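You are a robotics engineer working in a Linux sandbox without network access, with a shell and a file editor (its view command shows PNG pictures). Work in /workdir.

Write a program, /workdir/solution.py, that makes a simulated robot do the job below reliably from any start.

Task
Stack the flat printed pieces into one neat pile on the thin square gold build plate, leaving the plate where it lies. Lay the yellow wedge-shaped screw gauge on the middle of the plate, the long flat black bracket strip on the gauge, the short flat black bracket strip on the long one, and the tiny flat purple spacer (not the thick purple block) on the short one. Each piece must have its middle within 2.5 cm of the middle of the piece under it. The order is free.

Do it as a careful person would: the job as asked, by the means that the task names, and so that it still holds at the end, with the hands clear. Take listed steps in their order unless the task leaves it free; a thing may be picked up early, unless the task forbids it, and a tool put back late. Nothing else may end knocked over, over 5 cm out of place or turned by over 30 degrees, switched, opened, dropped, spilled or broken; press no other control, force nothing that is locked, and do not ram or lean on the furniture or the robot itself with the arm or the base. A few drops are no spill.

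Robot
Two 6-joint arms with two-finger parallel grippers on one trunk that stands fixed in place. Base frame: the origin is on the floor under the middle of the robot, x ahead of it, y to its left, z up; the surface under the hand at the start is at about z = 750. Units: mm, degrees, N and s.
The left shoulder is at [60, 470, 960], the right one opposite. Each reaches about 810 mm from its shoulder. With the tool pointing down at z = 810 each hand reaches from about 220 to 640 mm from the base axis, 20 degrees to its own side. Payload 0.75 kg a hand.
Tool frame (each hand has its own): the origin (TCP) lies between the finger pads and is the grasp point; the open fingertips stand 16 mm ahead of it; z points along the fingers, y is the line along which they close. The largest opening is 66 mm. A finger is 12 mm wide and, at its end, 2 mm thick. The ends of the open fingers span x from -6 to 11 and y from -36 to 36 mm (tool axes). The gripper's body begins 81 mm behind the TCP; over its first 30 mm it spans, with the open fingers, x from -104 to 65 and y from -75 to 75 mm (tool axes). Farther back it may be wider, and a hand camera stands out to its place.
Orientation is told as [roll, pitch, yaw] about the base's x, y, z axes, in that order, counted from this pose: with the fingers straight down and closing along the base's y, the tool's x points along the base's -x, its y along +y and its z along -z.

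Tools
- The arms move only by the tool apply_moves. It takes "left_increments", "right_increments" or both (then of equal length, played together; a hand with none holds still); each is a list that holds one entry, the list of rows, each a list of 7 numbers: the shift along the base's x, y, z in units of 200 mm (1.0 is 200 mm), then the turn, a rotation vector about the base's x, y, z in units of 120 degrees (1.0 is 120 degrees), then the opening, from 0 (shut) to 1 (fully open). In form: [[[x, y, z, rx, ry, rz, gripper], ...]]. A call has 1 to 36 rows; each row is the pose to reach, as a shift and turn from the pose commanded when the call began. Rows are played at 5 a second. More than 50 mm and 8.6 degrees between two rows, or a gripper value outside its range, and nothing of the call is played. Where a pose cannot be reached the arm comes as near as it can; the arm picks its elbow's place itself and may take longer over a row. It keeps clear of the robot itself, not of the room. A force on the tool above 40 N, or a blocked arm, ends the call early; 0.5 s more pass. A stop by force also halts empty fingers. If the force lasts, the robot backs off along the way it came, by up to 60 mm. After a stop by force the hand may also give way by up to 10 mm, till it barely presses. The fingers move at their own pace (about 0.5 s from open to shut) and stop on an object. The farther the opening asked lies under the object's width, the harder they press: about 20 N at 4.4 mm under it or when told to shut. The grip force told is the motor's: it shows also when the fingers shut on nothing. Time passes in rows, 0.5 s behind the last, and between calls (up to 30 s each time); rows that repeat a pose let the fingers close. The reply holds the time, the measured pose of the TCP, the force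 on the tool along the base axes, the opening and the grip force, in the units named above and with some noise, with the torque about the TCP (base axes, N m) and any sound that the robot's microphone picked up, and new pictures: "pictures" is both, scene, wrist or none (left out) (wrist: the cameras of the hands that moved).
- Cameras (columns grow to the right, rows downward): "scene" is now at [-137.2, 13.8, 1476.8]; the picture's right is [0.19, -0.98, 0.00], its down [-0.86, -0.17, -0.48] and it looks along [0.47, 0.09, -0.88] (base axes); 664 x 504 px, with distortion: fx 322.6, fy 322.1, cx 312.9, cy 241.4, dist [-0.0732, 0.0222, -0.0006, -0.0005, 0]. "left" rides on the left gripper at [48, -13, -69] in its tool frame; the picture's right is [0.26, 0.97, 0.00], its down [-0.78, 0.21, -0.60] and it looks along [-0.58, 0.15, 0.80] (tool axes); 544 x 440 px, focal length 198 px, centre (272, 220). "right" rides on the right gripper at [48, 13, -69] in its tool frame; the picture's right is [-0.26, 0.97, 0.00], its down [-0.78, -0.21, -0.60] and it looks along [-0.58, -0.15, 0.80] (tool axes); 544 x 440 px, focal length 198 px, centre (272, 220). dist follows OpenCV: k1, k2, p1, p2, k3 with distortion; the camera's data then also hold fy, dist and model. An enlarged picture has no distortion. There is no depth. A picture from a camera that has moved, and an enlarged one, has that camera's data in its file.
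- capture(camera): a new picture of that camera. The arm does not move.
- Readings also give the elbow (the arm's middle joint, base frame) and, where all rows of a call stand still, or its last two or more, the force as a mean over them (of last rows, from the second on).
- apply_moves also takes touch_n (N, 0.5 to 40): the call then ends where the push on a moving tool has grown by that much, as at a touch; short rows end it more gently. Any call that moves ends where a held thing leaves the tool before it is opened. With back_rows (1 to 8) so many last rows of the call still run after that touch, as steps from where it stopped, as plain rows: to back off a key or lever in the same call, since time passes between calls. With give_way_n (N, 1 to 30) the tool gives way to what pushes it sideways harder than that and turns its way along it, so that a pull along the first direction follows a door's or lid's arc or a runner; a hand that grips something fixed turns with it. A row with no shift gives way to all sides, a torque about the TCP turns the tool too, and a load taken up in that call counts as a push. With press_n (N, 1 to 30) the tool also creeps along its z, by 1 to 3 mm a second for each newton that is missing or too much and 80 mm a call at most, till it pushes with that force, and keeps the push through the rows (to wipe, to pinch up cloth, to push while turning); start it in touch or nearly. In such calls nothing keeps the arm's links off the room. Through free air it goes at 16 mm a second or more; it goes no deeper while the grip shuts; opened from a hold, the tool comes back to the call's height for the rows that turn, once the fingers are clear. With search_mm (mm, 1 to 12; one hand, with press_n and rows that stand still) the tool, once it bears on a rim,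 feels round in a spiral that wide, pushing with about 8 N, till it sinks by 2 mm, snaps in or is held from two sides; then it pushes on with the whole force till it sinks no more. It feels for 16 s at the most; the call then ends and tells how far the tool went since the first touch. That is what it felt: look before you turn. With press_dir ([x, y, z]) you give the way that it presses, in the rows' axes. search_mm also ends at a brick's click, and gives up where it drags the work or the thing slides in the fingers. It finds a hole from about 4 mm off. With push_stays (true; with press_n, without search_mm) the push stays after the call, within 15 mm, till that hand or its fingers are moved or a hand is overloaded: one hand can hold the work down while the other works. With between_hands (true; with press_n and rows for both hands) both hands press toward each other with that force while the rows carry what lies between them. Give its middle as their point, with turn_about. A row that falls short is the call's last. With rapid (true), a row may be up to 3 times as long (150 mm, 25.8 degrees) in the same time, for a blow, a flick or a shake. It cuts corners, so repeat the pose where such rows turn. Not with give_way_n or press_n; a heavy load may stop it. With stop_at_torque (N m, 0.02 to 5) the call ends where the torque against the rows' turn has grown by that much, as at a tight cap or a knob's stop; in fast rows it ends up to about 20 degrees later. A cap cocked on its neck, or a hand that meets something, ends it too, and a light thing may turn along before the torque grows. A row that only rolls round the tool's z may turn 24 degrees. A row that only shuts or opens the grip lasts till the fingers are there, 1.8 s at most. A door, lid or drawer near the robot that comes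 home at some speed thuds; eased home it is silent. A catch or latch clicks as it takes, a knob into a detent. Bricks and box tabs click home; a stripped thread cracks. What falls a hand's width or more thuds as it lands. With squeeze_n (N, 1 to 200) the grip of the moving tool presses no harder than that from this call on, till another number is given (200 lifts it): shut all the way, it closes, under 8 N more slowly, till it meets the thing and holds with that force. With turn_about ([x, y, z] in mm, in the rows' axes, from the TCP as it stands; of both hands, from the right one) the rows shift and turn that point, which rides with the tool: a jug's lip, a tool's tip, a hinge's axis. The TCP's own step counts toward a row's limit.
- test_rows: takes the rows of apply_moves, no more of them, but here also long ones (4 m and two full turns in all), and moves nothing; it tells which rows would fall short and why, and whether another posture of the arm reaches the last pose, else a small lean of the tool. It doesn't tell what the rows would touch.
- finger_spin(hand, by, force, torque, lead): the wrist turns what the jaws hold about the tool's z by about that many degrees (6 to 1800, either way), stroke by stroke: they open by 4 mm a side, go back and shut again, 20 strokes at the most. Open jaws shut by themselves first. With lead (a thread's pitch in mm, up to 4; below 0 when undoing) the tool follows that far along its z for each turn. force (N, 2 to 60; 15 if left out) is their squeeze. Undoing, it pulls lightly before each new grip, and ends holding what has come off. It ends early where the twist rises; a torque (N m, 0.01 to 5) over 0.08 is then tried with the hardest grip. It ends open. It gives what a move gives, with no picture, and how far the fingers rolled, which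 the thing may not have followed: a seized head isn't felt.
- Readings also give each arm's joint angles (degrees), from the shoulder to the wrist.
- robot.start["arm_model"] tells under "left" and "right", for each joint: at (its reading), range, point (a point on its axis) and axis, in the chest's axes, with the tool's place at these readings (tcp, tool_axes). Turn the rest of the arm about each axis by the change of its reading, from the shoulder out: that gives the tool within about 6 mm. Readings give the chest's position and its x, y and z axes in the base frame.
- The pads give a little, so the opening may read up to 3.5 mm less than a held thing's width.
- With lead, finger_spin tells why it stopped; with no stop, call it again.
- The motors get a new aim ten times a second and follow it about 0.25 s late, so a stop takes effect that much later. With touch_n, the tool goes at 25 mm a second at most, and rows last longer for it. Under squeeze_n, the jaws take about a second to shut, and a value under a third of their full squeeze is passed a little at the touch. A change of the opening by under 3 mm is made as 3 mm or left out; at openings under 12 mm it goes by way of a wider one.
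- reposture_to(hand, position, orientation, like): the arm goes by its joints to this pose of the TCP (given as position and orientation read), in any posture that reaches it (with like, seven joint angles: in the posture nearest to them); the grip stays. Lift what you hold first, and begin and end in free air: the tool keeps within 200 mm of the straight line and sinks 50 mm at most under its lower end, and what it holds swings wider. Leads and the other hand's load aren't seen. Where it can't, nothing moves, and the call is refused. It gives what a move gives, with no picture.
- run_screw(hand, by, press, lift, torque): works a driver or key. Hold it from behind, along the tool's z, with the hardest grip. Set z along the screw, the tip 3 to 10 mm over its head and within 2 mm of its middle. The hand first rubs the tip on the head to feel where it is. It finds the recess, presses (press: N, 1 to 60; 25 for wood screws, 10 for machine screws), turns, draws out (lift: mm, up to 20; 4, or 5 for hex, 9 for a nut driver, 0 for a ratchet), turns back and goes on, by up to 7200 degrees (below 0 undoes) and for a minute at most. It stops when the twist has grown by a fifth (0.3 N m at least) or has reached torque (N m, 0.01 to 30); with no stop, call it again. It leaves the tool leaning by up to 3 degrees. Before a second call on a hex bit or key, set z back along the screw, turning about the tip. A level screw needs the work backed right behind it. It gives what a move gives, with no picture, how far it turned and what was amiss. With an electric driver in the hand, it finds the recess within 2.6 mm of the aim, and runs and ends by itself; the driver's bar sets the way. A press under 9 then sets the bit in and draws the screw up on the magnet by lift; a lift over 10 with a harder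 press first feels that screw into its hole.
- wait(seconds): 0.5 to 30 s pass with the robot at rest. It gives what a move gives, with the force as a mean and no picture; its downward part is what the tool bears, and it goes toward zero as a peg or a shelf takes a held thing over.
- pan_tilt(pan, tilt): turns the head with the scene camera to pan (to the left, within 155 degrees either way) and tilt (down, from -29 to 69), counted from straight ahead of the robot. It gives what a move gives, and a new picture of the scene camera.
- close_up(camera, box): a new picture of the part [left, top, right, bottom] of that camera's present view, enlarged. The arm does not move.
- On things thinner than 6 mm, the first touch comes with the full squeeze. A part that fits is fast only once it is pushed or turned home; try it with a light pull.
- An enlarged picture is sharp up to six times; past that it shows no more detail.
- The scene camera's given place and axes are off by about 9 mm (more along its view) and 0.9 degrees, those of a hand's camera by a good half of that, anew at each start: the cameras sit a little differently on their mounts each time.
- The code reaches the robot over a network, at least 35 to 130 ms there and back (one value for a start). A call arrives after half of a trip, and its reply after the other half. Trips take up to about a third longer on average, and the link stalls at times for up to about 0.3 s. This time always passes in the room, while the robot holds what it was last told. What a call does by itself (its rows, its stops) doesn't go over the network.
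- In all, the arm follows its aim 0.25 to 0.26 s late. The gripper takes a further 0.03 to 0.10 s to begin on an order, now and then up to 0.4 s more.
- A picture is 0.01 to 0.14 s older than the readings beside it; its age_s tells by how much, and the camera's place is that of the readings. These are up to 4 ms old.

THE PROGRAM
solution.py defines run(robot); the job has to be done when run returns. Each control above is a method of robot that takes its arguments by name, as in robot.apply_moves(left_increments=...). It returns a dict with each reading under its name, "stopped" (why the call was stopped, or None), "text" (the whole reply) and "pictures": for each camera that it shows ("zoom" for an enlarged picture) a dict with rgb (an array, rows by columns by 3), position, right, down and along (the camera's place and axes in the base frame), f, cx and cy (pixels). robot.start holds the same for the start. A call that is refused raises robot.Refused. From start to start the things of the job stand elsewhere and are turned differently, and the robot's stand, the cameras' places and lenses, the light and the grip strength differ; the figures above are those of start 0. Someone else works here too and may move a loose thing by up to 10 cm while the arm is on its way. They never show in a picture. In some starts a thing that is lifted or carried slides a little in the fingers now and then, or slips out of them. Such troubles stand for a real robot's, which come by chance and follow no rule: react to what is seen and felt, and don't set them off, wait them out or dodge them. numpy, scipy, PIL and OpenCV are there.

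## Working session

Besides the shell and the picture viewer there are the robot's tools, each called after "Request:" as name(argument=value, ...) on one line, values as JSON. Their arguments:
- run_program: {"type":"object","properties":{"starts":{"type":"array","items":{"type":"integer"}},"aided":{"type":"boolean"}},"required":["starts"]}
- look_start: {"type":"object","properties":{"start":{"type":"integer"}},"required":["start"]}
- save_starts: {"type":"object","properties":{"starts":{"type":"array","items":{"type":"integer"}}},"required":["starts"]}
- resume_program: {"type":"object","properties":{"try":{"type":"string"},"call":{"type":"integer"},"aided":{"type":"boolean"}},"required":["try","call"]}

Start 0 reads:
clock: 0.0
left_position: [404.6, 246.4, 1026.6]
left_orientation: [0.4, 0.6, -0.1]
left_ft_force: [0.5, 0.0, 0.4]
left_wrist_torque: [0.04, 0.0, 0.04]
left_gripper_width: 66.0
left_grasp_force: 0.0
left_joint angles: [33.0, 10.6, 0.0, 82.7, 0.0, 87.5, 32.8]
left_elbow: [155.7, 407.9, 1244.0]
right_position: [328.3, -132.0, 1005.6]
right_orientation: [-0.6, 0.4, 0.1]
right_ft_force: [0.3, 0.5, -0.3]
right_wrist_torque: [-0.04, 0.03, -0.03]
right_gripper_width: 66.0
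right_grasp_force: 0.0
right_joint angles: [51.6, 15.1, 0.0, 80.5, 0.0, 85.2, 51.4]
right_elbow: [144.0, -364.1, 1234.0]
chest position: [0.0, -0.1, 960.0]
chest axes: [[1.0, -0.0002, 0.0], [0.0002, 1.0, 0.0], [0.0, 0.0, 1.0]]
head pan, tilt: [11.1, 61.4]
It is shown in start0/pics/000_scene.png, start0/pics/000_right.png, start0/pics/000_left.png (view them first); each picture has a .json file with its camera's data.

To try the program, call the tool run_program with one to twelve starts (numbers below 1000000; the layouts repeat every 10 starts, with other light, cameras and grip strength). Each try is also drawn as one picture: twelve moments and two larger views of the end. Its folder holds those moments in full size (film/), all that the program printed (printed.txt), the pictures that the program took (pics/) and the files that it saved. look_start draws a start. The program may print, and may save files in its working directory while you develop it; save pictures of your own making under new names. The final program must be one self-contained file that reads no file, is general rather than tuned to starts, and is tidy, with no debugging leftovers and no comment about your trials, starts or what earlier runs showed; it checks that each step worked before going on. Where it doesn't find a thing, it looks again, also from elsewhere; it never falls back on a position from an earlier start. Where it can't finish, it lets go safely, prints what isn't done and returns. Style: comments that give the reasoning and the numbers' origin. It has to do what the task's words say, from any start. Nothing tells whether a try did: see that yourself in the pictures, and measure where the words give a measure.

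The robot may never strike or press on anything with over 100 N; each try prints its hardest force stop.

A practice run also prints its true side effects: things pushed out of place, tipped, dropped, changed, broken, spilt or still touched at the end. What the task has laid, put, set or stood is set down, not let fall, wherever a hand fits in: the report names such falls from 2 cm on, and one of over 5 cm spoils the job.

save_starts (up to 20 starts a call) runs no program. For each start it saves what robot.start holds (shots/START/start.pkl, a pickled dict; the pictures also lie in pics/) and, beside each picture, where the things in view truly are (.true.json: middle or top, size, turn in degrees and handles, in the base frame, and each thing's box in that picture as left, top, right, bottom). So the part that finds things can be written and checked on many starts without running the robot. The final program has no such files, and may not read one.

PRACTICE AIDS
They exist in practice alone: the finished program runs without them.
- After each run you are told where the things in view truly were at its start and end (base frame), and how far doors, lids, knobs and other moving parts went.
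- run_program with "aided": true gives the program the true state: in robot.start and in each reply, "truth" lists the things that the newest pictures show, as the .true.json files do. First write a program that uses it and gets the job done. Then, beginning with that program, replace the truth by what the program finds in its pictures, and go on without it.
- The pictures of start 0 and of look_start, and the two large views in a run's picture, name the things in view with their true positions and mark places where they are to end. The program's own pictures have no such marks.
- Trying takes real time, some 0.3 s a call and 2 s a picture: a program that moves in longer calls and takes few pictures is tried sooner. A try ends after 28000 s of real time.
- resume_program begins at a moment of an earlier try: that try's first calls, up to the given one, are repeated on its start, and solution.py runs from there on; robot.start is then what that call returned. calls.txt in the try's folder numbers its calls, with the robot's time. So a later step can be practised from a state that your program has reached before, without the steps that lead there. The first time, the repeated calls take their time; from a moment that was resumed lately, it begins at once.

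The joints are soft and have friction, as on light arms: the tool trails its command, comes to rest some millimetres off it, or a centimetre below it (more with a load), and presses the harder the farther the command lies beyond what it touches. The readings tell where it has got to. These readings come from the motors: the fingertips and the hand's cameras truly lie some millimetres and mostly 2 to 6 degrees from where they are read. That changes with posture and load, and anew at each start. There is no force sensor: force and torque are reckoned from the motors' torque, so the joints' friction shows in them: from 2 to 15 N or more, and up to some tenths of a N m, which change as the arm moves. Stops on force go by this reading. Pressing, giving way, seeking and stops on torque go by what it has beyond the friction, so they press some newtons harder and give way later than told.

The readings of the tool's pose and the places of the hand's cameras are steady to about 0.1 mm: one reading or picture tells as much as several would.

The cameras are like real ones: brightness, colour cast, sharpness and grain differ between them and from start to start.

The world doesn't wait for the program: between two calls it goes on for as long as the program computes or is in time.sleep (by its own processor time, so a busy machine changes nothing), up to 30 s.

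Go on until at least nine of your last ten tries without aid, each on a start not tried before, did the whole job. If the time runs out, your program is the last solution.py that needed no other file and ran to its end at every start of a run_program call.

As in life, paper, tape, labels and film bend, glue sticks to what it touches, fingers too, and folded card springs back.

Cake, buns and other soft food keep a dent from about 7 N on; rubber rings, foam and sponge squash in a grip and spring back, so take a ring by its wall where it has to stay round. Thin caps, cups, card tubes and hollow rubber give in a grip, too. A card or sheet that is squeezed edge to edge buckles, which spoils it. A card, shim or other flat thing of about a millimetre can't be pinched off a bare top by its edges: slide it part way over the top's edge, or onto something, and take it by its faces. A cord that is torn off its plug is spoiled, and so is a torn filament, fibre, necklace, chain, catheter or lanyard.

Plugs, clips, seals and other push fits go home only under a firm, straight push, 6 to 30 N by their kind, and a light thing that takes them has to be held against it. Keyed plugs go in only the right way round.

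```bash
cd /workdir && ls -laR . | head -50 && cat start0/pics/*.json; nproc; python3 -c "import cv2, scipy, numpy; print(cv2.__version__, scipy.__version__, numpy.__version__)"
```

```text
.:
total 16
drwxr-xr-x  4 agent agent 4096 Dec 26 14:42 .
drwxr-xr-x 22 root  root  4096 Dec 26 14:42 ..
drwxr-xr-x  2 agent agent 4096 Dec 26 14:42 pics
drwxr-xr-x  3 agent agent 4096 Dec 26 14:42 start0

./pics:
total 8
drwxr-xr-x 2 agent agent 4096 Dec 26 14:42 .
drwxr-xr-x 4 agent agent 4096 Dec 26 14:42 ..

./start0:
total 12
drwxr-xr-x 3 agent agent 4096 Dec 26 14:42 .
drwxr-xr-x 4 agent agent 4096 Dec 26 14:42 ..
drwxr-xr-x 2 agent agent 4096 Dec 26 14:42 pics

./start0/pics:
total 1100
drwxr-xr-x 2 agent agent   4096 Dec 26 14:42 .
drwxr-xr-x 3 agent agent   4096 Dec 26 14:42 ..
-rw-r--r-- 1 agent agent    194 Jan  1  1970 000_left.json
-rw-r--r-- 1 agent agent 361776 Jan  1  1970 000_left.png
-rw-r--r-- 1 agent agent    199 Jan  1  1970 000_right.json
-rw-r--r-- 1 agent agent 321582 Jan  1  1970 000_right.png
-rw-r--r-- 1 agent agent    276 Jan  1  1970 000_scene.json
-rw-r--r-- 1 agent agent 416182 Jan  1  1970 000_scene.png
{"position": [357.0, 233.6, 1096.4], "right": [-0.2538, 0.9672, 0.0083], "down": [0.7826, 0.2003, 0.5894], "along": [0.5684, 0.1561, -0.8079], "f": 198.4, "cx": 272.0, "cy": 220.0, "age_s": 0.1}{"position": [280.3, -118.9, 1074.4], "right": [0.2558, 0.9667, -0.0124], "down": [0.7796, -0.1987, 0.5939], "along": [0.5716, -0.1616, -0.8045], "f": 198.4, "cx": 272.0, "cy": 220.0, "age_s": 0.084}{"position": [-137.2, 13.8, 1476.8], "right": [0.1929, -0.9812, 0.0], "down": [-0.8613, -0.1694, -0.4791], "along": [0.4701, 0.0924, -0.8778], "f": 322.6, "cx": 312.9, "cy": 241.4, "fy": 322.1, "dist": [-0.0732, 0.0222, -0.0006, -0.0005, 0], "model": "radial", "age_s":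 0.091}2
4.12.0 1.16.1 2.3.5
```

View /workdir/start0/pics/000_scene.png

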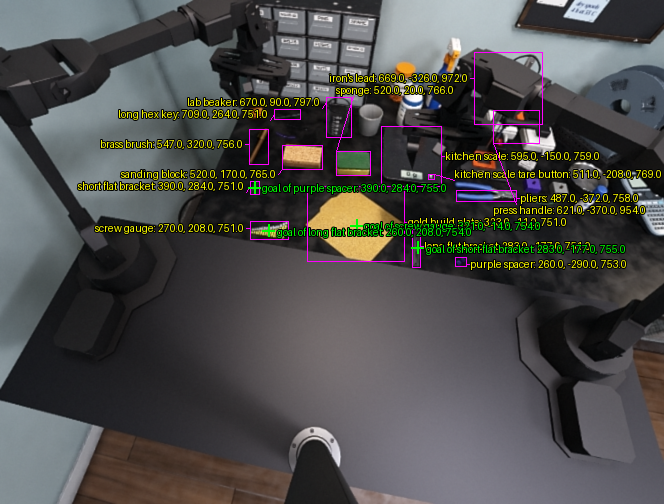

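View /workdir/start0/pics/000_right.png

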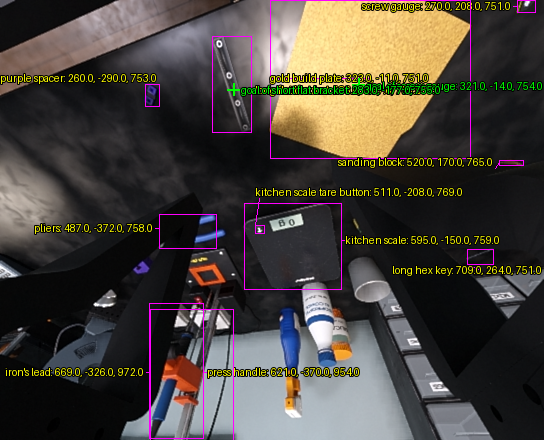

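View /workdir/start0/pics/000_left.png

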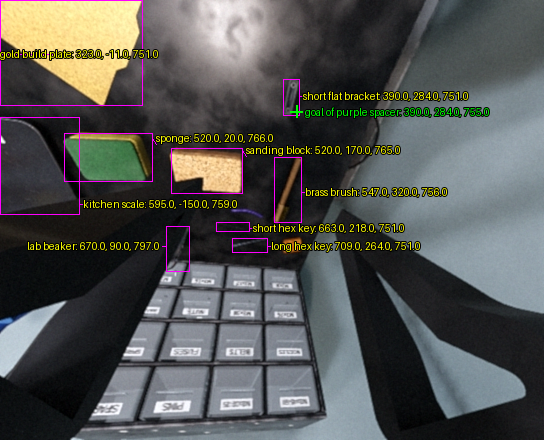

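Request:
save_starts(starts=[0,1,2,3,4,5,6,7,8,9,10,11,12,13,14,15,16,17,18,19])

```text
shots/0: start.pkl, pics/000_scene.true.json, pics/000_right.true.json, pics/000_left.true.json
shots/1: start.pkl, pics/000_scene.true.json, pics/000_right.true.json, pics/000_left.true.json
shots/2: start.pkl, pics/000_scene.true.json, pics/000_right.true.json, pics/000_left.true.json
shots/3: start.pkl, pics/000_scene.true.json, pics/000_right.true.json, pics/000_left.true.json
shots/4: start.pkl, pics/000_scene.true.json, pics/000_right.true.json, pics/000_left.true.json
shots/5: start.pkl, pics/000_scene.true.json, pics/000_right.true.json, pics/000_left.true.json
shots/6: start.pkl, pics/000_scene.true.json, pics/000_right.true.json, pics/000_left.true.json
shots/7: start.pkl, pics/000_scene.true.json, pics/000_right.true.json, pics/000_left.true.json
shots/8: start.pkl, pics/000_scene.true.json, pics/000_right.true.json, pics/000_left.true.json
shots/9: start.pkl, pics/000_scene.true.json, pics/000_right.true.json, pics/000_left.true.json
shots/10: start.pkl, pics/000_scene.true.json, pics/000_right.true.json, pics/000_left.true.json
shots/11: start.pkl, pics/000_scene.true.json, pics/000_right.true.json, pics/000_left.true.json
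shots/12: start.pkl, pics/000_scene.true.json, pics/000_right.true.json, pics/000_left.true.json
shots/13: start.pkl, pics/000_scene.true.json, pics/000_right.true.json, pics/000_left.true.json
shots/14: start.pkl, pics/000_scene.true.json, pics/000_right.true.json, pics/000_left.true.json
shots/15: start.pkl, pics/000_scene.true.json, pics/000_right.true.json, pics/000_left.true.json
shots/16: start.pkl, pics/000_scene.true.json, pics/000_right.true.json, pics/000_left.true.json
shots/17: start.pkl, pics/000_scene.true.json, pics/000_right.true.json, pics/000_left.true.json
shots/18: start.pkl, pics/000_scene.true.json, pics/000_right.true.json, pics/000_left.true.json
shots/19: start.pkl, pics/000_scene.true.json, pics/000_right.true.json, pics/000_left.true.json
```

```bash
cd /workdir && ls shots/0/pics; python3 -c "
import pickle, json, numpy as np
s=pickle.load(open('shots/0/start.pkl','rb'))
for k,v in s.items():
    if k=='pictures':
        for c,p in v.items():
            print(c,{a:(b if a!='rgb' else b.shape) for a,b in p.items()})
    else: print(k,':',v)
for t in json.load(open('shots/0/pics/000_scene.true.json')): print(t)
"; cat shots/0/pics/000_scene.true.json | head -c 6000
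```

```text
000_left.json
000_left.png
000_left.true.json
000_right.json
000_right.png
000_right.true.json
000_scene.json
000_scene.png
000_scene.true.json
stopped : None
text : clock: 0.0
left_position: [404.6, 246.4, 1026.6]
left_orientation: [0.4, 0.6, -0.1]
left_ft_force: [0.5, 0.0, 0.4]
left_wrist_torque: [0.04, 0.0, 0.04]
left_gripper_width: 66.0
left_grasp_force: 0.0
left_joint angles: [33.0, 10.6, 0.0, 82.7, 0.0, 87.5, 32.8]
left_elbow: [155.7, 407.9, 1244.0]
right_position: [328.3, -132.0, 1005.6]
right_orientation: [-0.6, 0.4, 0.1]
right_ft_force: [0.3, 0.5, -0.3]
right_wrist_torque: [-0.04, 0.03, -0.03]
right_gripper_width: 66.0
right_grasp_force: 0.0
right_joint angles: [51.6, 15.1, 0.0, 80.5, 0.0, 85.2, 51.4]
right_elbow: [144.0, -364.1, 1234.0]
chest position: [0.0, -0.1, 960.0]
chest axes: [[1.0, -0.0002, 0.0], [0.0002, 1.0, 0.0], [0.0, 0.0, 1.0]]
head pan, tilt: [11.1, 61.4]
clock : 0.0
left_position : [404.6, 246.4, 1026.6]
left_orientation : [0.4, 0.6, -0.1]
left_ft_force : [0.5, 0.0, 0.4]
left_wrist_torque : [0.04, 0.0, 0.04]
left_gripper_width : 66.0
left_grasp_force : 0.0
left_joint angles : [33.0, 10.6, 0.0, 82.7, 0.0, 87.5, 32.8]
left_elbow : [155.7, 407.9, 1244.0]
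right_position : [328.3, -132.0, 1005.6]
right_orientation : [-0.6, 0.4, 0.1]
right_ft_force : [0.3, 0.5, -0.3]
right_wrist_torque : [-0.04, 0.03, -0.03]
right_gripper_width : 66.0
right_grasp_force : 0.0
right_joint angles : [51.6, 15.1, 0.0, 80.5, 0.0, 85.2, 51.4]
right_elbow : [144.0, -364.1, 1234.0]
chest position : [0.0, -0.1, 960.0]
chest axes : [[1.0, -0.0002, 0.0], [0.0002, 1.0, 0.0], [0.0, 0.0, 1.0]]
head pan, tilt : [11.1, 61.4]
scene {'position': array([-137.2,   13.8, 1476.8]), 'right': array([ 0.1929, -0.9812,  0.    ]), 'down': array([-0.8613, -0.1694, -0.4791]), 'along': array([ 0.4701,  0.0924, -0.8778]), 'f': 322.6, 'cx': 312.9, 'cy': 241.4, 'fy': 322.1, 'dist': array([-0.0732,  0.0222, -0.0006, -0.0005,  0.    ]), 'model': 'radial', 'age_s': 0.091, 'rgb': (504, 664, 3)}
right {'position': array([ 280.3, -118.9, 1074.4]), 'right': array([ 0.2558,  0.9667, -0.0124]), 'down': array([ 0.7796, -0.1987,  0.5939]), 'along': array([ 0.5716, -0.1616, -0.8045]), 'f': 198.4, 'cx': 272.0, 'cy': 220.0, 'age_s': 0.084, 'rgb': (440, 544, 3)}
left {'position': array([ 357. ,  233.6, 1096.4]), 'right': array([-0.2538,  0.9672,  0.0083]), 'down': array([0.7826, 0.2003, 0.5894]), 'along': array([ 0.5684,  0.1561, -0.8079]), 'f': 198.4, 'cx': 272.0, 'cy': 220.0, 'age_s': 0.1, 'rgb': (440, 544, 3)}
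arm_model : {'left': {'at': [32.96, 10.64, 0.0, 82.69, 0.03, 87.46, 32.85], 'range': [[-175.0, 175.0], [-104.0, 70.0], [0.0, 0.0], [2.0, 178.0], [-175.0, 175.0], [-105.0, 126.0], [-175.0, 175.0]], 'point': [[60.0, 470.0, -48.0], [60.0, 470.0, 0.0], [60.0, 470.0, 0.0], [155.6, 408.0, 283.9], [323.1, 299.4, 272.2], [406.8, 245.1, 266.4], [405.6, 245.8, 161.7]], 'axis': [[0.0, 0.0, -1.0], [0.5441, 0.839, 0.0], [0.0, 0.0, 0.0], [0.5441, 0.839, 0.0], [-0.8376, 0.5432, 0.0581], [0.5441, 0.839, -0.0005], [0.0118, -0.0071, 0.9999]], 'slides': [False, False, False, False, False, False, False], 'tcp': [404.6, 246.5, 66.7], 'tool_axes': [[-0.9999, 0.0012, 0.011], [0.0012, 1.0, 0.007], [-0.011, 0.0071, -0.9999]]}, 'right': {'at': [51.56, 15.05, 0.0, 80.46, 0.0, 85.21, 51.43], 'range': [[-175.0, 175.0], [-104.0, 70.0], [0.0, 0.0], [2.0, 178.0], [-175.0, 175.0], [-105.0, 126.0], [-175.0, 175.0]], 'point': [[60.0, -470.0, -48.1], [60.0, -470.0, 0.0], [60.0, -470.0, 0.0], [144.2, -363.9, 274.2], [268.0, -208.0, 255.0], [329.8, -130.0, 245.4], [329.0, -131.1, 140.7]], 'axis': [[0.0, 0.0, 1.0], [-0.7833, 0.6217, 0.0], [0.0, 0.0, 0.0], [-0.7833, 0.6217, 0.0], [0.6188, 0.7796, -0.096], [-0.7833, 0.6217, 0.0001], [-0.0079, -0.0098, -0.9999]], 'slides': [False, False, False, False, False, False, False], 'tcp': [328.3, -132.0, 45.7], 'tool_axes': [[-1.0, -0.0014, 0.0071], [-0.0015, 1.0, -0.0098], [-0.0071, -0.0098, -0.9999]]}}
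time_s
things
{"time_s": 0.0, "things": [{"name": "screw gauge", "centre": [270.0, 208.0, 751.0], "size": [91.0, 52.0, 3.0], "yaw": -90.0, "tilt": 0, "foot_top_z": [750.0, 753.0], "box": [250, 221, 288, 239]}, {"name": "gold build plate", "centre": [323.0, -11.0, 751.0], "size": [182.0, 200.0, 1.0], "yaw": 148.0, "tilt": 0, "foot_top_z": [750.0, 751.0], "box": [307, 186, 404, 261]}, {"name": "long flat bracket", "centre": [283.0, -177.0, 751.0], "size": [110.0, 16.0, 2.0], "yaw": 0.0, "tilt": 0, "foot_top_z": [750.0, 752.0], "box": [412, 229, 420, 267]}, {"name": "short flat bracket", "centre": [390.0, 284.0, 751.0], "size": [44.0, 13.0, 2.0], "yaw": 0.0, "tilt": 0, "foot_top_z": [750.0, 752.0], "box": [250, 181, 259, 194]}, {"name": "purple spacer", "centre": [260.0, -290.0, 753.0], "size": [24.0, 10.0, 7.0], "yaw": -50.0, "tilt": 0, "foot_top_z": [750.0, 757.0], "box": [455, 257, 466, 266]}, {"name": "sanding block", "centre": [520.0, 170.0, 765.0], "size": [110.0, 62.0, 30.0], "yaw": -86.0, "tilt": 0, "foot_top_z": [750.0, 780.0], "box": [282, 145, 322, 169]}, {"name": "kitchen scale tare button", "centre": [511.0, -208.0, 769.0], "handles": [[511.0, -208.0, 771.0]], "moves": "slides", "axis": [0.0, 0.0, -1.0], "now": -0.0, "shut_open": [0.0, 2.0], "box": [428, 174, 434, 179]}, {"name": "brass brush", "centre": [547.0, 320.0, 756.0], "size": [145.0, 12.0, 20.0], "yaw": -5.0, "tilt": 90, "foot_top_z": [750.0, 762.0], "box": [249, 129, 268, 164]}, {"name": "sponge", "centre": [520.0, 20.0, 766.0], "corners": [[556.0, -20.0, 753.0], [543.0, 68.0, 753.0], [484.0, 60.0, 767.0], [497.0, -29.0, 779.0]], "top_z": 782.0, "box": [336, 151, 370, 175]}, {"name": "kitchen scale", "centre": [595.0, -150.0, 759.0], "size": [170.0, 220.0, 18.0], "yaw": -88.0, "tilt": 0, "foot_top_z":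 [750.0, 768.0], "box": [381, 126, 441, 186]}, {"name": "pliers", "centre": [487.0, -372.0, 758.0], "size": [173.0, 40.0, 16.0], "yaw": -86.0, "tilt": 1, "foot_top_z": [748.0, 767.0], "handles": [[492.0, -331.0, 757.0]], "box": [456, 190, 516, 201]}, {"name": "short hex key", "centre": [663.0, 218.0, 751.0], "size": [72.0, 19.0, 2.0], "yaw": -102.0, "tilt": 0, "foot_top_z": [750.0, 752.0]}, {"name": "press handle", "centre": [621.0, -370.0, 954.0], "handles": [[558.0, -370.0, 955.0]], "moves": "slides", "axis": [0.0, 0.0, -1.0], "now": -0.0, "shut_open": [0.0, 58.0], "box": [493, 110, 539, 143]}, {"name": "lab beaker", "centre": [670.0, 90.0, 797.0], "size": [75.0, 71.0, 95.0], "yaw": -90.0, "tilt": 0, "foot_top_z": [750.0, 845.0], "box": [326, 97, 351, 137]}, {"name": "iron's lead", "centre": [669.0, -326.0, 972.0], "corners": [[698.0, -329.0, 813.0], [685.0, -311.0, 953.0], [620.0, -370.0, 1032.0], [620.0, -370.0, 1032.0]], "top_z": 1078.0, "box": [474, 52, 542, 124]}, {"name": "long hex key", "centre": [709.0, 264.0, 751.0], "size": [88.0, 23.0, 3.0], "yaw": -65.0, "tilt": 0, "foot_top_z": [750.0, 753.0], "box": [274, 109, 300, 119]}]}
```

```bash
cd /workdir && python3 -c "
import pickle, json, numpy as np
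names=['gold build plate','screw gauge','long flat bracket','short flat bracket','purple spacer']
allnames=set()
for i in range(20):
    s=pickle.load(open(f'shots/{i}/start.pkl','rb'))
    T={}
    for c in ['scene','left','right']:
        for t in json.load(open(f'shots/{i}/pics/000_{c}.true.json'))['things']:
            T.setdefault(t['name'],t)
    print(i, s['left_position'], s['right_position'], s['head pan, tilt'], s['chest position'], s['pictures']['scene']['position'])
    allnames|=set(T)
    for n in names:
        t=T.get(n)
        print('    ',n, None if t is None else (t['centre'],t['size'],t['yaw'],t['tilt'],t['foot_top_z'],t.get('box')))
print(allnames)
"
mkdir -p dev; python3 -c "
import cv2, numpy as np
for part in range(2):
    ims=[cv2.imread(f'shots/{i}/pics/000_scene.png') for i in range(part*10,part*10+10)]
    ims=[cv2.resize(im[60:330,170:560],None,fx=1.6,fy=1.6,interpolation=cv2.INTER_CUBIC) for im in ims]
    ims+= [np.zeros_like(ims[0])]*2
    cv2.imwrite(f'dev/scenes{part}.png',np.vstack([np.hstack(ims[r*3:r*3+3]) for r in range(4)]))
"
```

```text
0 [404.6, 246.4, 1026.6] [328.3, -132.0, 1005.6] [11.1, 61.4] [0.0, -0.1, 960.0] [-137.2   13.8 1476.8]
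     gold build plate ([323.0, -11.0, 751.0], [182.0, 200.0, 1.0], 148.0, 0, [750.0, 751.0], [307, 186, 404, 261])
     screw gauge ([270.0, 208.0, 751.0], [91.0, 52.0, 3.0], -90.0, 0, [750.0, 753.0], [250, 221, 288, 239])
     long flat bracket ([283.0, -177.0, 751.0], [110.0, 16.0, 2.0], 0.0, 0, [750.0, 752.0], [412, 229, 420, 267])
     short flat bracket ([390.0, 284.0, 751.0], [44.0, 13.0, 2.0], 0.0, 0, [750.0, 752.0], [250, 181, 259, 194])
     purple spacer ([260.0, -290.0, 753.0], [24.0, 10.0, 7.0], -50.0, 0, [750.0, 757.0], [455, 257, 466, 266])
1 [391.5, 147.6, 974.8] [399.6, -236.9, 951.6] [-0.3, 59.3] [-0.1, -0.0, 960.1] [-1.3300e+02 -4.0000e-01  1.4794e+03]
     gold build plate ([321.0, -62.0, 751.0], [182.0, 200.0, 1.0], 88.0, 0, [750.0, 751.0], [307, 211, 386, 282])
     screw gauge ([362.0, 145.0, 751.0], [91.0, 52.0, 3.0], -90.0, 0, [750.0, 753.0], [245, 221, 283, 239])
     long flat bracket ([402.0, -170.0, 751.0], [110.0, 16.0, 2.0], 0.0, 0, [750.0, 752.0], [383, 201, 393, 235])
     short flat bracket ([420.0, 136.0, 751.0], [44.0, 13.0, 2.0], 0.0, 0, [750.0, 752.0], [267, 204, 273, 219])
     purple spacer ([357.0, -315.0, 753.0], [24.0, 10.0, 7.0], -158.0, 0, [750.0, 757.0], [443, 227, 451, 237])
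2 [375.6, 183.5, 998.4] [324.0, -142.5, 993.6] [4.3, 55.4] [-0.1, -0.2, 959.9] [-128.2    6.  1484.6]
     gold build plate ([314.0, -55.0, 751.0], [182.0, 200.0, 1.0], -103.0, 0, [750.0, 751.0], [300, 221, 394, 303])
     screw gauge ([378.0, 237.0, 751.0], [91.0, 52.0, 3.0], -90.0, 0, [750.0, 753.0], [209, 225, 249, 243])
     long flat bracket ([336.0, -177.0, 751.0], [110.0, 16.0, 2.0], 0.0, 0, [750.0, 752.0], [395, 238, 406, 278])
     short flat bracket ([363.0, 76.0, 751.0], [44.0, 13.0, 2.0], 0.0, 0, [750.0, 752.0], [291, 234, 297, 250])
     purple spacer ([409.0, -318.0, 753.0], [24.0, 10.0, 7.0], -144.0, 0, [750.0, 757.0], [451, 231, 461, 240])
3 [388.0, 156.1, 930.7] [377.1, -180.3, 972.8] [-17.2, 52.2] [-0.0, -0.1, 960.1] [-128.   -24.5 1489.1]
     gold build plate ([296.0, -8.0, 751.0], [182.0, 200.0, 1.0], 76.0, 0, [750.0, 751.0], [230, 265, 300, 332])
     screw gauge ([283.0, 203.0, 751.0], [91.0, 52.0, 3.0], -90.0, 0, [750.0, 753.0], [173, 306, 209, 333])
     long flat bracket ([387.0, -284.0, 751.0], [110.0, 16.0, 2.0], 0.0, 0, [750.0, 752.0], [339, 233, 356, 261])
     short flat bracket ([403.0, 194.0, 751.0], [44.0, 13.0, 2.0], 0.0, 0, [750.0, 752.0], [189, 275, 194, 289])
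     purple spacer ([315.0, -231.0, 753.0], [24.0, 10.0, 7.0], -173.0, 0, [750.0, 757.0], [337, 265, 343, 273])
4 [385.0, 163.6, 948.3] [367.5, -200.4, 983.6] [3.0, 55.2] [0.0, 0.0, 960.1] [-127.9    4.2 1484.8]
     gold build plate ([294.0, -44.0, 751.0], [182.0, 200.0, 1.0], 160.0, 0, [750.0, 751.0], [294, 230, 399, 305])
     screw gauge ([373.0, 157.0, 751.0], [91.0, 52.0, 3.0], -90.0, 0, [750.0, 753.0], [244, 231, 284, 250])
     long flat bracket ([365.0, -259.0, 751.0], [110.0, 16.0, 2.0], 0.0, 0, [750.0, 752.0], [430, 231, 443, 270])
     short flat bracket ([421.0, 197.0, 751.0], [44.0, 13.0, 2.0], 0.0, 0, [750.0, 752.0], [247, 217, 255, 231])
     purple spacer ([286.0, -207.0, 753.0], [24.0, 10.0, 7.0], 53.0, 0, [750.0, 757.0], [412, 273, 424, 283])
5 [326.4, 138.4, 1020.8] [333.4, -119.9, 1013.1] [2.9, 62.6] [0.1, 0.0, 960.2] [-137.7    3.5 1475.2]
     gold build plate ([352.0, 0.0, 751.0], [182.0, 200.0, 1.0], -87.0, 0, [750.0, 751.0], [280, 167, 359, 237])
     screw gauge ([396.0, 195.0, 751.0], [91.0, 52.0, 3.0], -90.0, 0, [750.0, 753.0], [223, 173, 262, 191])
     long flat bracket ([326.0, -318.0, 751.0], [110.0, 16.0, 2.0], 0.0, 0, [750.0, 752.0], [444, 198, 456, 238])
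     short flat bracket ([398.0, 125.0, 751.0], [44.0, 13.0, 2.0], 0.0, 0, [750.0, 752.0], [268, 174, 274, 190])
     purple spacer ([384.0, -156.0, 753.0], [24.0, 10.0, 7.0], 1.0, 0, [750.0, 757.0], [381, 188, 385, 198])
6 [375.7, 267.6, 993.3] [395.7, -134.5, 972.8] [-1.4, 46.3] [-0.1, -0.0, 960.0] [-117.9   -2.2 1498. ]
     gold build plate ([329.0, -41.0, 751.0], [182.0, 200.0, 1.0], 174.0, 0, [750.0, 751.0], [287, 272, 357, 332])
     screw gauge ([273.0, 230.0, 751.0], [91.0, 52.0, 3.0], -90.0, 0, [750.0, 753.0], [207, 310, 244, 328])
     long flat bracket ([347.0, -189.0, 751.0], [110.0, 16.0, 2.0], 0.0, 0, [750.0, 752.0], [367, 278, 378, 310])
     short flat bracket ([424.0, 204.0, 751.0], [44.0, 13.0, 2.0], 0.0, 0, [750.0, 752.0], [239, 268, 245, 280])
     purple spacer ([235.0, -204.0, 753.0], [24.0, 10.0, 7.0], -89.0, 0, [750.0, 757.0], [380, 326, 388, 330])
7 [338.5, 102.6, 997.8] [366.5, -200.5, 956.7] [-7.1, 52.5] [-0.2, -0.0, 960.0] [-125.3  -10.1 1488.7]
     gold build plate ([329.0, -20.0, 751.0], [182.0, 200.0, 1.0], -20.0, 0, [750.0, 751.0], [254, 240, 352, 320])
     screw gauge ([314.0, 186.0, 751.0], [91.0, 52.0, 3.0], -90.0, 0, [750.0, 753.0], [198, 280, 239, 306])
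     long flat bracket ([338.0, -286.0, 751.0], [110.0, 16.0, 2.0], 0.0, 0, [750.0, 752.0], [408, 243, 427, 282])
     short flat bracket ([311.0, 129.0, 751.0], [44.0, 13.0, 2.0], 0.0, 0, [750.0, 752.0], [240, 282, 246, 300])
     purple spacer ([396.0, -245.0, 753.0], [24.0, 10.0, 7.0], -159.0, 0, [750.0, 757.0], [390, 240, 399, 249])
8 [337.5, 106.4, 974.9] [322.3, -146.8, 1035.2] [-4.3, 62.3] [-0.2, -0.1, 959.9] [-136.6   -5.2 1474.4]
     gold build plate ([462.0, -28.0, 751.0], [182.0, 200.0, 1.0], -87.0, 0, [750.0, 751.0], [274, 148, 342, 204])
     screw gauge ([323.0, 152.0, 751.0], [91.0, 52.0, 3.0], -90.0, 0, [750.0, 753.0], [227, 210, 261, 229])
     long flat bracket ([500.0, -154.0, 751.0], [110.0, 16.0, 2.0], 0.0, 0, [750.0, 752.0], [343, 149, 353, 178])
     short flat bracket ([538.0, 224.0, 751.0], [44.0, 13.0, 2.0], 0.0, 0, [750.0, 752.0], [220, 160, 225, 167])
     purple spacer ([347.0, -344.0, 753.0], [24.0, 10.0, 7.0], 152.0, 0, [750.0, 757.0], [417, 196, 424, 205])
9 [414.5, 236.5, 1010.0] [341.7, -91.7, 994.0] [1.6, 53.4] [0.0, -0.1, 960.0] [-125.8    2.2 1487.3]
     gold build plate ([387.0, 8.0, 751.0], [182.0, 200.0, 1.0], 178.0, 0, [750.0, 751.0], [277, 226, 348, 280])
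     screw gauge ([361.0, 233.0, 751.0], [91.0, 52.0, 3.0], -90.0, 0, [750.0, 753.0], [214, 250, 249, 267])
     long flat bracket ([443.0, -108.0, 751.0], [110.0, 16.0, 2.0], 0.0, 0, [750.0, 752.0], [347, 221, 355, 251])
     short flat bracket ([447.0, 231.0, 751.0], [44.0, 13.0, 2.0], 0.0, 0, [750.0, 752.0], [234, 229, 240, 240])
     purple spacer ([321.0, -248.0, 753.0], [24.0, 10.0, 7.0], -7.0, 0, [750.0, 757.0], [402, 267, 407, 276])
10 [374.8, 185.4, 978.7] [345.8, -73.3, 983.8] [-4.0, 50.5] [-0.1, -0.1, 960.0] [-122.5   -5.9 1491.6]
     gold build plate ([323.0, -11.0, 751.0], [182.0, 200.0, 1.0], 148.0, 0, [750.0, 751.0], [254, 253, 352, 330])
     screw gauge ([270.0, 208.0, 751.0], [91.0, 52.0, 3.0], -90.0, 0, [750.0, 753.0], [196, 303, 235, 326])
     long flat bracket ([283.0, -177.0, 751.0], [110.0, 16.0, 2.0], 0.0, 0, [750.0, 752.0], [363, 282, 376, 320])
     short flat bracket ([390.0, 284.0, 751.0], [44.0, 13.0, 2.0], 0.0, 0, [750.0, 752.0], [190, 269, 197, 283])
     purple spacer ([260.0, -290.0, 753.0], [24.0, 10.0, 7.0], -50.0, 0, [750.0, 757.0], [410, 300, 418, 309])
11 [337.1, 108.0, 986.4] [353.4, -222.8, 1027.4] [8.0, 55.0] [-0.2, -0.1, 959.8] [-128.4   11.  1485.1]
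     gold build plate ([321.0, -62.0, 751.0], [182.0, 200.0, 1.0], 88.0, 0, [750.0, 751.0], [322, 240, 390, 307])
     screw gauge ([362.0, 145.0, 751.0], [91.0, 52.0, 3.0], -90.0, 0, [750.0, 753.0], [273, 245, 306, 260])
     long flat bracket ([402.0, -170.0, 751.0], [110.0, 16.0, 2.0], 0.0, 0, [750.0, 752.0], [392, 236, 398, 267])
     short flat bracket ([420.0, 136.0, 751.0], [44.0, 13.0, 2.0], 0.0, 0, [750.0, 752.0], [293, 230, 299, 242])
     purple spacer ([357.0, -315.0, 753.0], [24.0, 10.0, 7.0], -158.0, 0, [750.0, 757.0], [441, 264, 449, 272])
12 [335.2, 114.5, 1020.5] [365.1, -203.8, 979.8] [5.2, 62.0] [-0.0, 0.1, 960.0] [-136.9    6.4 1476. ]
     gold build plate ([314.0, -55.0, 751.0], [182.0, 200.0, 1.0], -103.0, 0, [750.0, 751.0], [307, 193, 382, 259])
     screw gauge ([378.0, 237.0, 751.0], [91.0, 52.0, 3.0], -90.0, 0, [750.0, 753.0], [234, 196, 267, 211])
     long flat bracket ([336.0, -177.0, 751.0], [110.0, 16.0, 2.0], 0.0, 0, [750.0, 752.0], [383, 207, 391, 240])
     short flat bracket ([363.0, 76.0, 751.0], [44.0, 13.0, 2.0], 0.0, 0, [750.0, 752.0], [299, 204, 305, 217])
     purple spacer ([409.0, -318.0, 753.0], [24.0, 10.0, 7.0], -144.0, 0, [750.0, 757.0], [427, 202, 436, 209])
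13 [323.4, 145.9, 1036.9] [375.2, -184.2, 1000.0] [15.0, 52.6] [0.0, -0.2, 960.1] [-127.5   21.3 1488.5]
     gold build plate ([296.0, -8.0, 751.0], [182.0, 200.0, 1.0], 76.0, 0, [750.0, 751.0], [312, 249, 396, 316])
     screw gauge ([283.0, 203.0, 751.0], [91.0, 52.0, 3.0], -90.0, 0, [750.0, 753.0], [268, 267, 302, 282])
     long flat bracket ([387.0, -284.0, 751.0], [110.0, 16.0, 2.0], 0.0, 0, [750.0, 752.0], [449, 262, 456, 295])
     short flat bracket ([403.0, 194.0, 751.0], [44.0, 13.0, 2.0], 0.0, 0, [750.0, 752.0], [296, 235, 303, 246])
     purple spacer ([315.0, -231.0, 753.0], [24.0, 10.0, 7.0], -173.0, 0, [750.0, 757.0], [432, 291, 437, 300])
14 [332.8, 122.0, 1001.0] [365.8, -202.8, 947.7] [-3.4, 61.8] [-0.0, -0.1, 960.1] [-136.5   -4.1 1476.2]
     gold build plate ([294.0, -44.0, 751.0], [182.0, 200.0, 1.0], 160.0, 0, [750.0, 751.0], [270, 194, 363, 260])
     screw gauge ([373.0, 157.0, 751.0], [91.0, 52.0, 3.0], -90.0, 0, [750.0, 753.0], [220, 199, 256, 218])
     long flat bracket ([365.0, -259.0, 751.0], [110.0, 16.0, 2.0], 0.0, 0, [750.0, 752.0], [389, 186, 402, 222])
     short flat bracket ([421.0, 197.0, 751.0], [44.0, 13.0, 2.0], 0.0, 0, [750.0, 752.0], [221, 188, 227, 202])
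     purple spacer ([286.0, -207.0, 753.0], [24.0, 10.0, 7.0], 53.0, 0, [750.0, 757.0], [375, 225, 385, 233])
15 [396.4, 132.5, 969.1] [319.0, -154.2, 1022.9] [2.7, 57.0] [-0.1, -0.1, 959.8] [-130.2    3.6 1482.4]
     gold build plate ([352.0, 0.0, 751.0], [182.0, 200.0, 1.0], -87.0, 0, [750.0, 751.0], [293, 205, 357, 260])
     screw gauge ([396.0, 195.0, 751.0], [91.0, 52.0, 3.0], -90.0, 0, [750.0, 753.0], [245, 211, 277, 225])
     long flat bracket ([326.0, -318.0, 751.0], [110.0, 16.0, 2.0], 0.0, 0, [750.0, 752.0], [426, 226, 438, 258])
     short flat bracket ([398.0, 125.0, 751.0], [44.0, 13.0, 2.0], 0.0, 0, [750.0, 752.0], [281, 211, 287, 223])
     purple spacer ([384.0, -156.0, 753.0], [24.0, 10.0, 7.0], 1.0, 0, [750.0, 757.0], [374, 220, 377, 228])
16 [396.9, 242.7, 1009.6] [330.5, -127.5, 1033.2] [-9.3, 51.7] [0.1, -0.1, 959.8] [-124.7  -13.4 1489.9]
     gold build plate ([329.0, -41.0, 751.0], [182.0, 200.0, 1.0], 173.0, 0, [750.0, 751.0], [249, 250, 337, 318])
     screw gauge ([273.0, 230.0, 751.0], [91.0, 52.0, 3.0], -90.0, 0, [750.0, 753.0], [153, 305, 196, 333])
     long flat bracket ([347.0, -189.0, 751.0], [110.0, 16.0, 2.0], 0.0, 0, [750.0, 752.0], [343, 249, 359, 287])
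     short flat bracket ([424.0, 204.0, 751.0], [44.0, 13.0, 2.0], 0.0, 0, [750.0, 752.0], [187, 255, 193, 270])
     purple spacer ([235.0, -204.0, 753.0], [24.0, 10.0, 7.0], -90.0, 0, [750.0, 757.0], [363, 303, 374, 310])
17 [401.3, 116.0, 934.5] [409.4, -233.9, 987.7] [4.9, 60.9] [0.0, 0.1, 960.2] [-135.5    6.2 1477.3]
     gold build plate ([329.0, -20.0, 751.0], [182.0, 200.0, 1.0], -20.0, 0, [750.0, 751.0], [284, 173, 395, 264])
     screw gauge ([314.0, 186.0, 751.0], [91.0, 52.0, 3.0], -90.0, 0, [750.0, 753.0], [227, 206, 271, 226])
     long flat bracket ([338.0, -286.0, 751.0], [110.0, 16.0, 2.0], 0.0, 0, [750.0, 752.0], [457, 203, 468, 246])
     short flat bracket ([311.0, 129.0, 751.0], [44.0, 13.0, 2.0], 0.0, 0, [750.0, 752.0], [270, 209, 278, 227])
     purple spacer ([396.0, -245.0, 753.0], [24.0, 10.0, 7.0], -159.0, 0, [750.0, 757.0], [438, 195, 447, 205])
18 [388.3, 154.8, 978.6] [365.5, -202.8, 1010.9] [-10.5, 59.9] [-0.2, 0.1, 960.1] [-135.   -13.4 1478.7]
     gold build plate ([462.0, -28.0, 751.0], [182.0, 200.0, 1.0], -87.0, 0, [750.0, 751.0], [242, 159, 318, 223])
     screw gauge ([323.0, 152.0, 751.0], [91.0, 52.0, 3.0], -90.0, 0, [750.0, 753.0], [200, 231, 236, 255])
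     long flat bracket ([500.0, -154.0, 751.0], [110.0, 16.0, 2.0], 0.0, 0, [750.0, 752.0], [314, 159, 327, 188])
     short flat bracket ([538.0, 224.0, 751.0], [44.0, 13.0, 2.0], 0.0, 0, [750.0, 752.0], [187, 178, 191, 190])
     purple spacer ([347.0, -344.0, 753.0], [24.0, 10.0, 7.0], 152.0, 0, [750.0, 757.0], [397, 200, 402, 209])
19 [360.0, 212.9, 1029.7] [282.7, -61.4, 963.3] [-11.7, 67.0] [0.1, -0.3, 959.9] [-145.1  -12.7 1470.1]
     gold build plate ([387.0, 8.0, 751.0], [182.0, 200.0, 1.0], 178.0, 0, [750.0, 751.0], [234, 137, 312, 201])
     screw gauge ([361.0, 233.0, 751.0], [91.0, 52.0, 3.0], -90.0, 0, [750.0, 753.0], [173, 178, 207, 201])
     long flat bracket ([443.0, -108.0, 751.0], [110.0, 16.0, 2.0], 0.0, 0, [750.0, 752.0], [303, 130, 316, 161])
     short flat bracket ([447.0, 231.0, 751.0], [44.0, 13.0, 2.0], 0.0, 0, [750.0, 752.0], [186, 157, 193, 171])
     purple spacer ([321.0, -248.0, 753.0], [24.0, 10.0, 7.0], -7.0, 0, [750.0, 757.0], [365, 167, 370, 176])
{'sponge', 'gold build plate', 'kitchen scale', 'long hex key', 'insert press switch', 'short hex key', "iron's lead", 'brass brush', 'filament end', 'lab beaker', 'alcohol bottle', 'long flat bracket', 'short flat bracket', 'pliers', 'lid', 'sanding block', 'kitchen scale tare button', 'press handle', 'purple spacer', 'failed print', 'screw gauge', 'printed cup'}
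```

View /workdir/dev/scenes0.png

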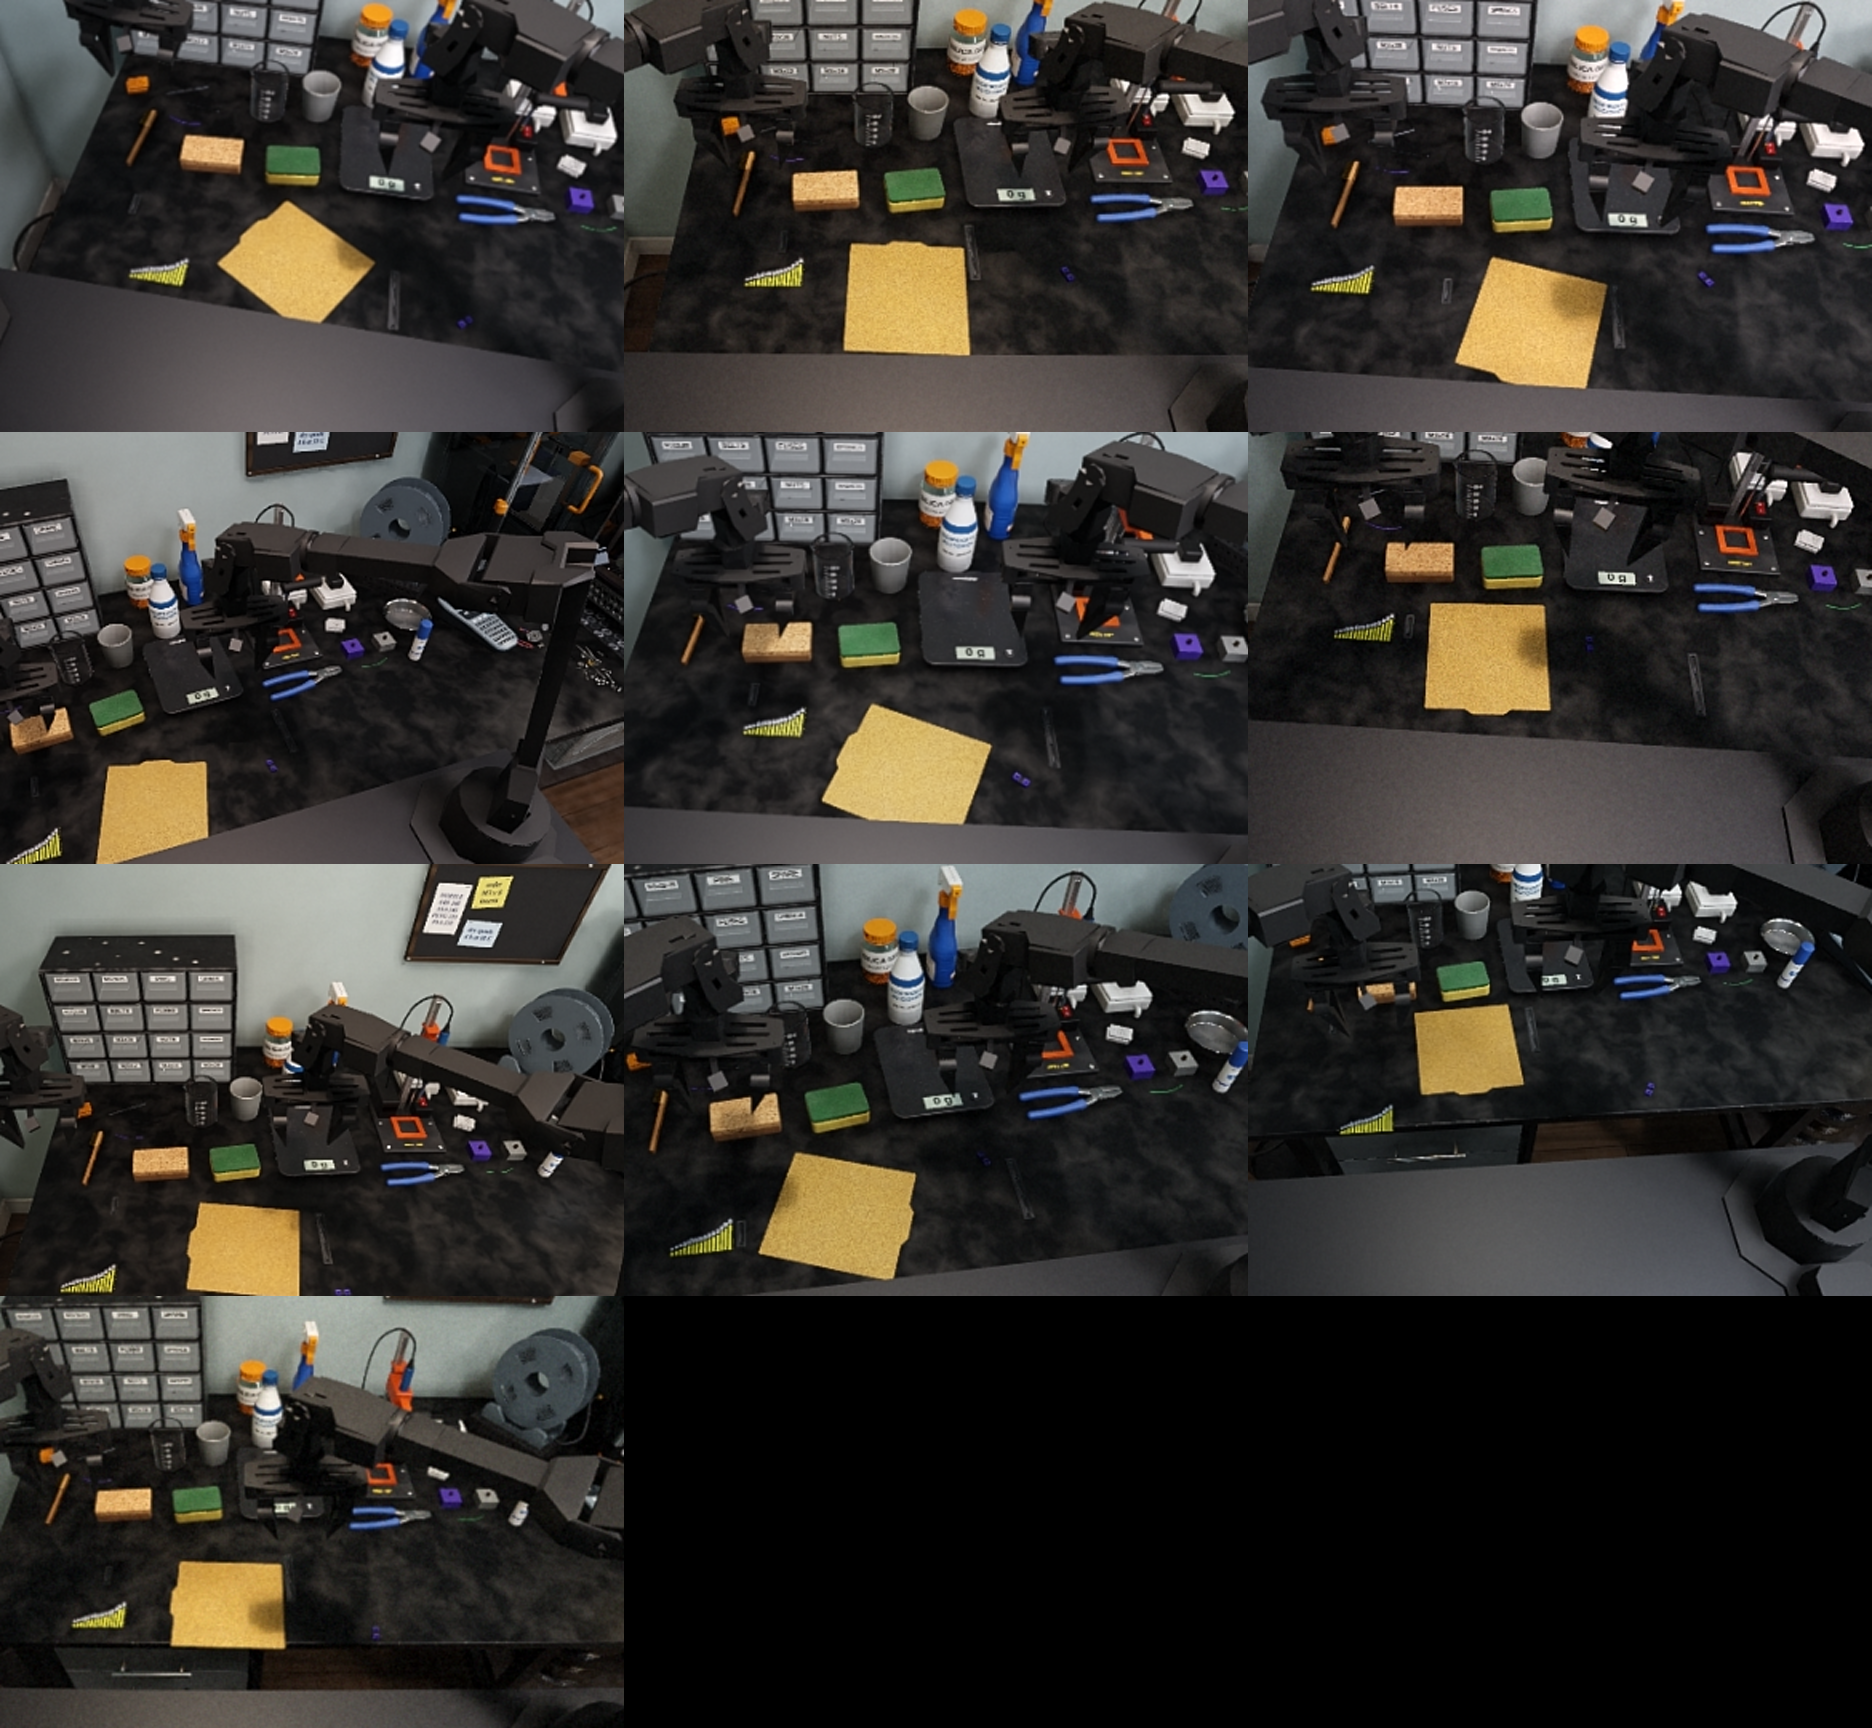

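```bash
cd /workdir && cat > dev/base.py <<'EOF'
import numpy as np, cv2, pickle, json
from scipy.spatial.transform import Rotation as Rot
R0 = np.diag([-1.0, 1.0, -1.0])
def rpy(o): return Rot.from_euler('xyz', o, degrees=True).as_matrix() @ R0
def project(pic, P):
    P = np.atleast_2d(np.asarray(P, float))
    q = (P - pic['position']) @ np.array([pic['right'], pic['down'], pic['along']]).T
    x, y = q[:, 0] / q[:, 2], q[:, 1] / q[:, 2]
    if pic.get('dist') is not None:
        k1, k2, p1, p2, k3 = pic['dist']
        r2 = x * x + y * y
        g = 1 + k1 * r2 + k2 * r2 ** 2 + k3 * r2 ** 3
        x, y = x * g + 2 * p1 * x * y + p2 * (r2 + 2 * x * x), y * g + p1 * (r2 + 2 * y * y) + 2 * p2 * x * y
    return np.stack([pic['f'] * x + pic['cx'], pic.get('fy', pic['f']) * y + pic['cy']], 1)
class Arm:
    def __init__(s, robot, side):
        s.r, s.side = robot, side
        s.last = robot.start
        s.p = np.array(robot.start[side + '_position']); s.R = rpy(robot.start[side + '_orientation']); s.g = 1.0
    def pos(s): return np.array(s.last[s.side + '_position'])
    def rot(s): return rpy(s.last[s.side + '_orientation'])
    def go(s, p=None, R=None, g=None, step=40, hold=0, **kw):
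        p = s.p if p is None else np.array(p, float); R = s.R if R is None else R; g = s.g if g is None else g
        d = p - s.p; w = Rot.from_matrix(R @ s.R.T).as_rotvec(degrees=True)
        n = int(max(1, np.ceil(np.linalg.norm(d) / step), np.ceil(np.linalg.norm(w) / 7.5)))
        rows = [list(d * k / n / 200) + list(w * k / n / 120) + [g] for k in range(1, n + 1)]
        rows += [rows[-1]] * hold
        s.last = s.r.apply_moves(**{s.side + '_increments': [rows]}, **kw)
        s.p, s.R, s.g = p, R, g
        return s.last
    def show(s, tag):
        l = s.last; a = s.side
        print(tag, a, 'cmd', np.round(s.p, 1), 'pos', l[a + '_position'], 'ori', l[a + '_orientation'], 'F', l[a + '_ft_force'], 'w', l[a + '_gripper_width'], l[a+'_grasp_force'], 'j', l[a+'_joint angles'], 'stop', l['stopped'], 't', l['clock'])
def truth(rep):
    t = rep['truth']
    if isinstance(t, dict): t = t.get('things', t)
    return {x['name']: x for x in t}
EOF
cat dev/base.py > solution.py; cat >> solution.py <<'EOF'
def run(robot):
    print(type(robot.start['truth']), str(robot.start['truth'])[:300])
    T = truth(robot.start)
    pic = robot.start['pictures']['scene']
    for n in ['screw gauge','long flat bracket','short flat bracket','purple spacer']:
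        u, v = project(pic, T[n]['centre'])[0]
        r = robot.close_up(camera='scene', box=[int(u-55), int(v-42), int(u+55), int(v+42)])
        z = r['pictures']['zoom']; print({k:(v if k!='rgb' else v.shape) for k,v in z.items()})
    print(r['text'])
    for side, names in [('left', ['screw gauge','short flat bracket']), ('right', ['long flat bracket','purple spacer'])]:
        a = Arm(robot, side)
        home = a.p.copy()
        for n in names:
            c = np.array(T[n]['centre'])
            for h in [120, 45]:
                r = a.go([c[0], c[1], 750+h], rpy([0,0,0]), g=0.5, hold=2, pictures='both' if h==45 else 'wrist'); a.show(n)
            z = robot.close_up(camera=side, box=[136,60,408,280])['pictures']['zoom']
            print({k:(v if k!='rgb' else v.shape) for k,v in z.items()})
            a.go([c[0], c[1], 870])
        c = np.array(T['gold build plate']['centre'])
        for h, g in [(150,1),(60,0.5),(40,0)]:
            r = a.go([c[0], c[1], 750+h], rpy([0,0,0]), g=g, hold=3, pictures='both'); a.show('plate')
        print(r['text'])
        for k in range(8):
            a.go(a.p + [0,0,-4], hold=2); a.show('down')
        a.go([c[0], c[1], 900]); a.go(home)
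EOF
```

```text
(no output)
```

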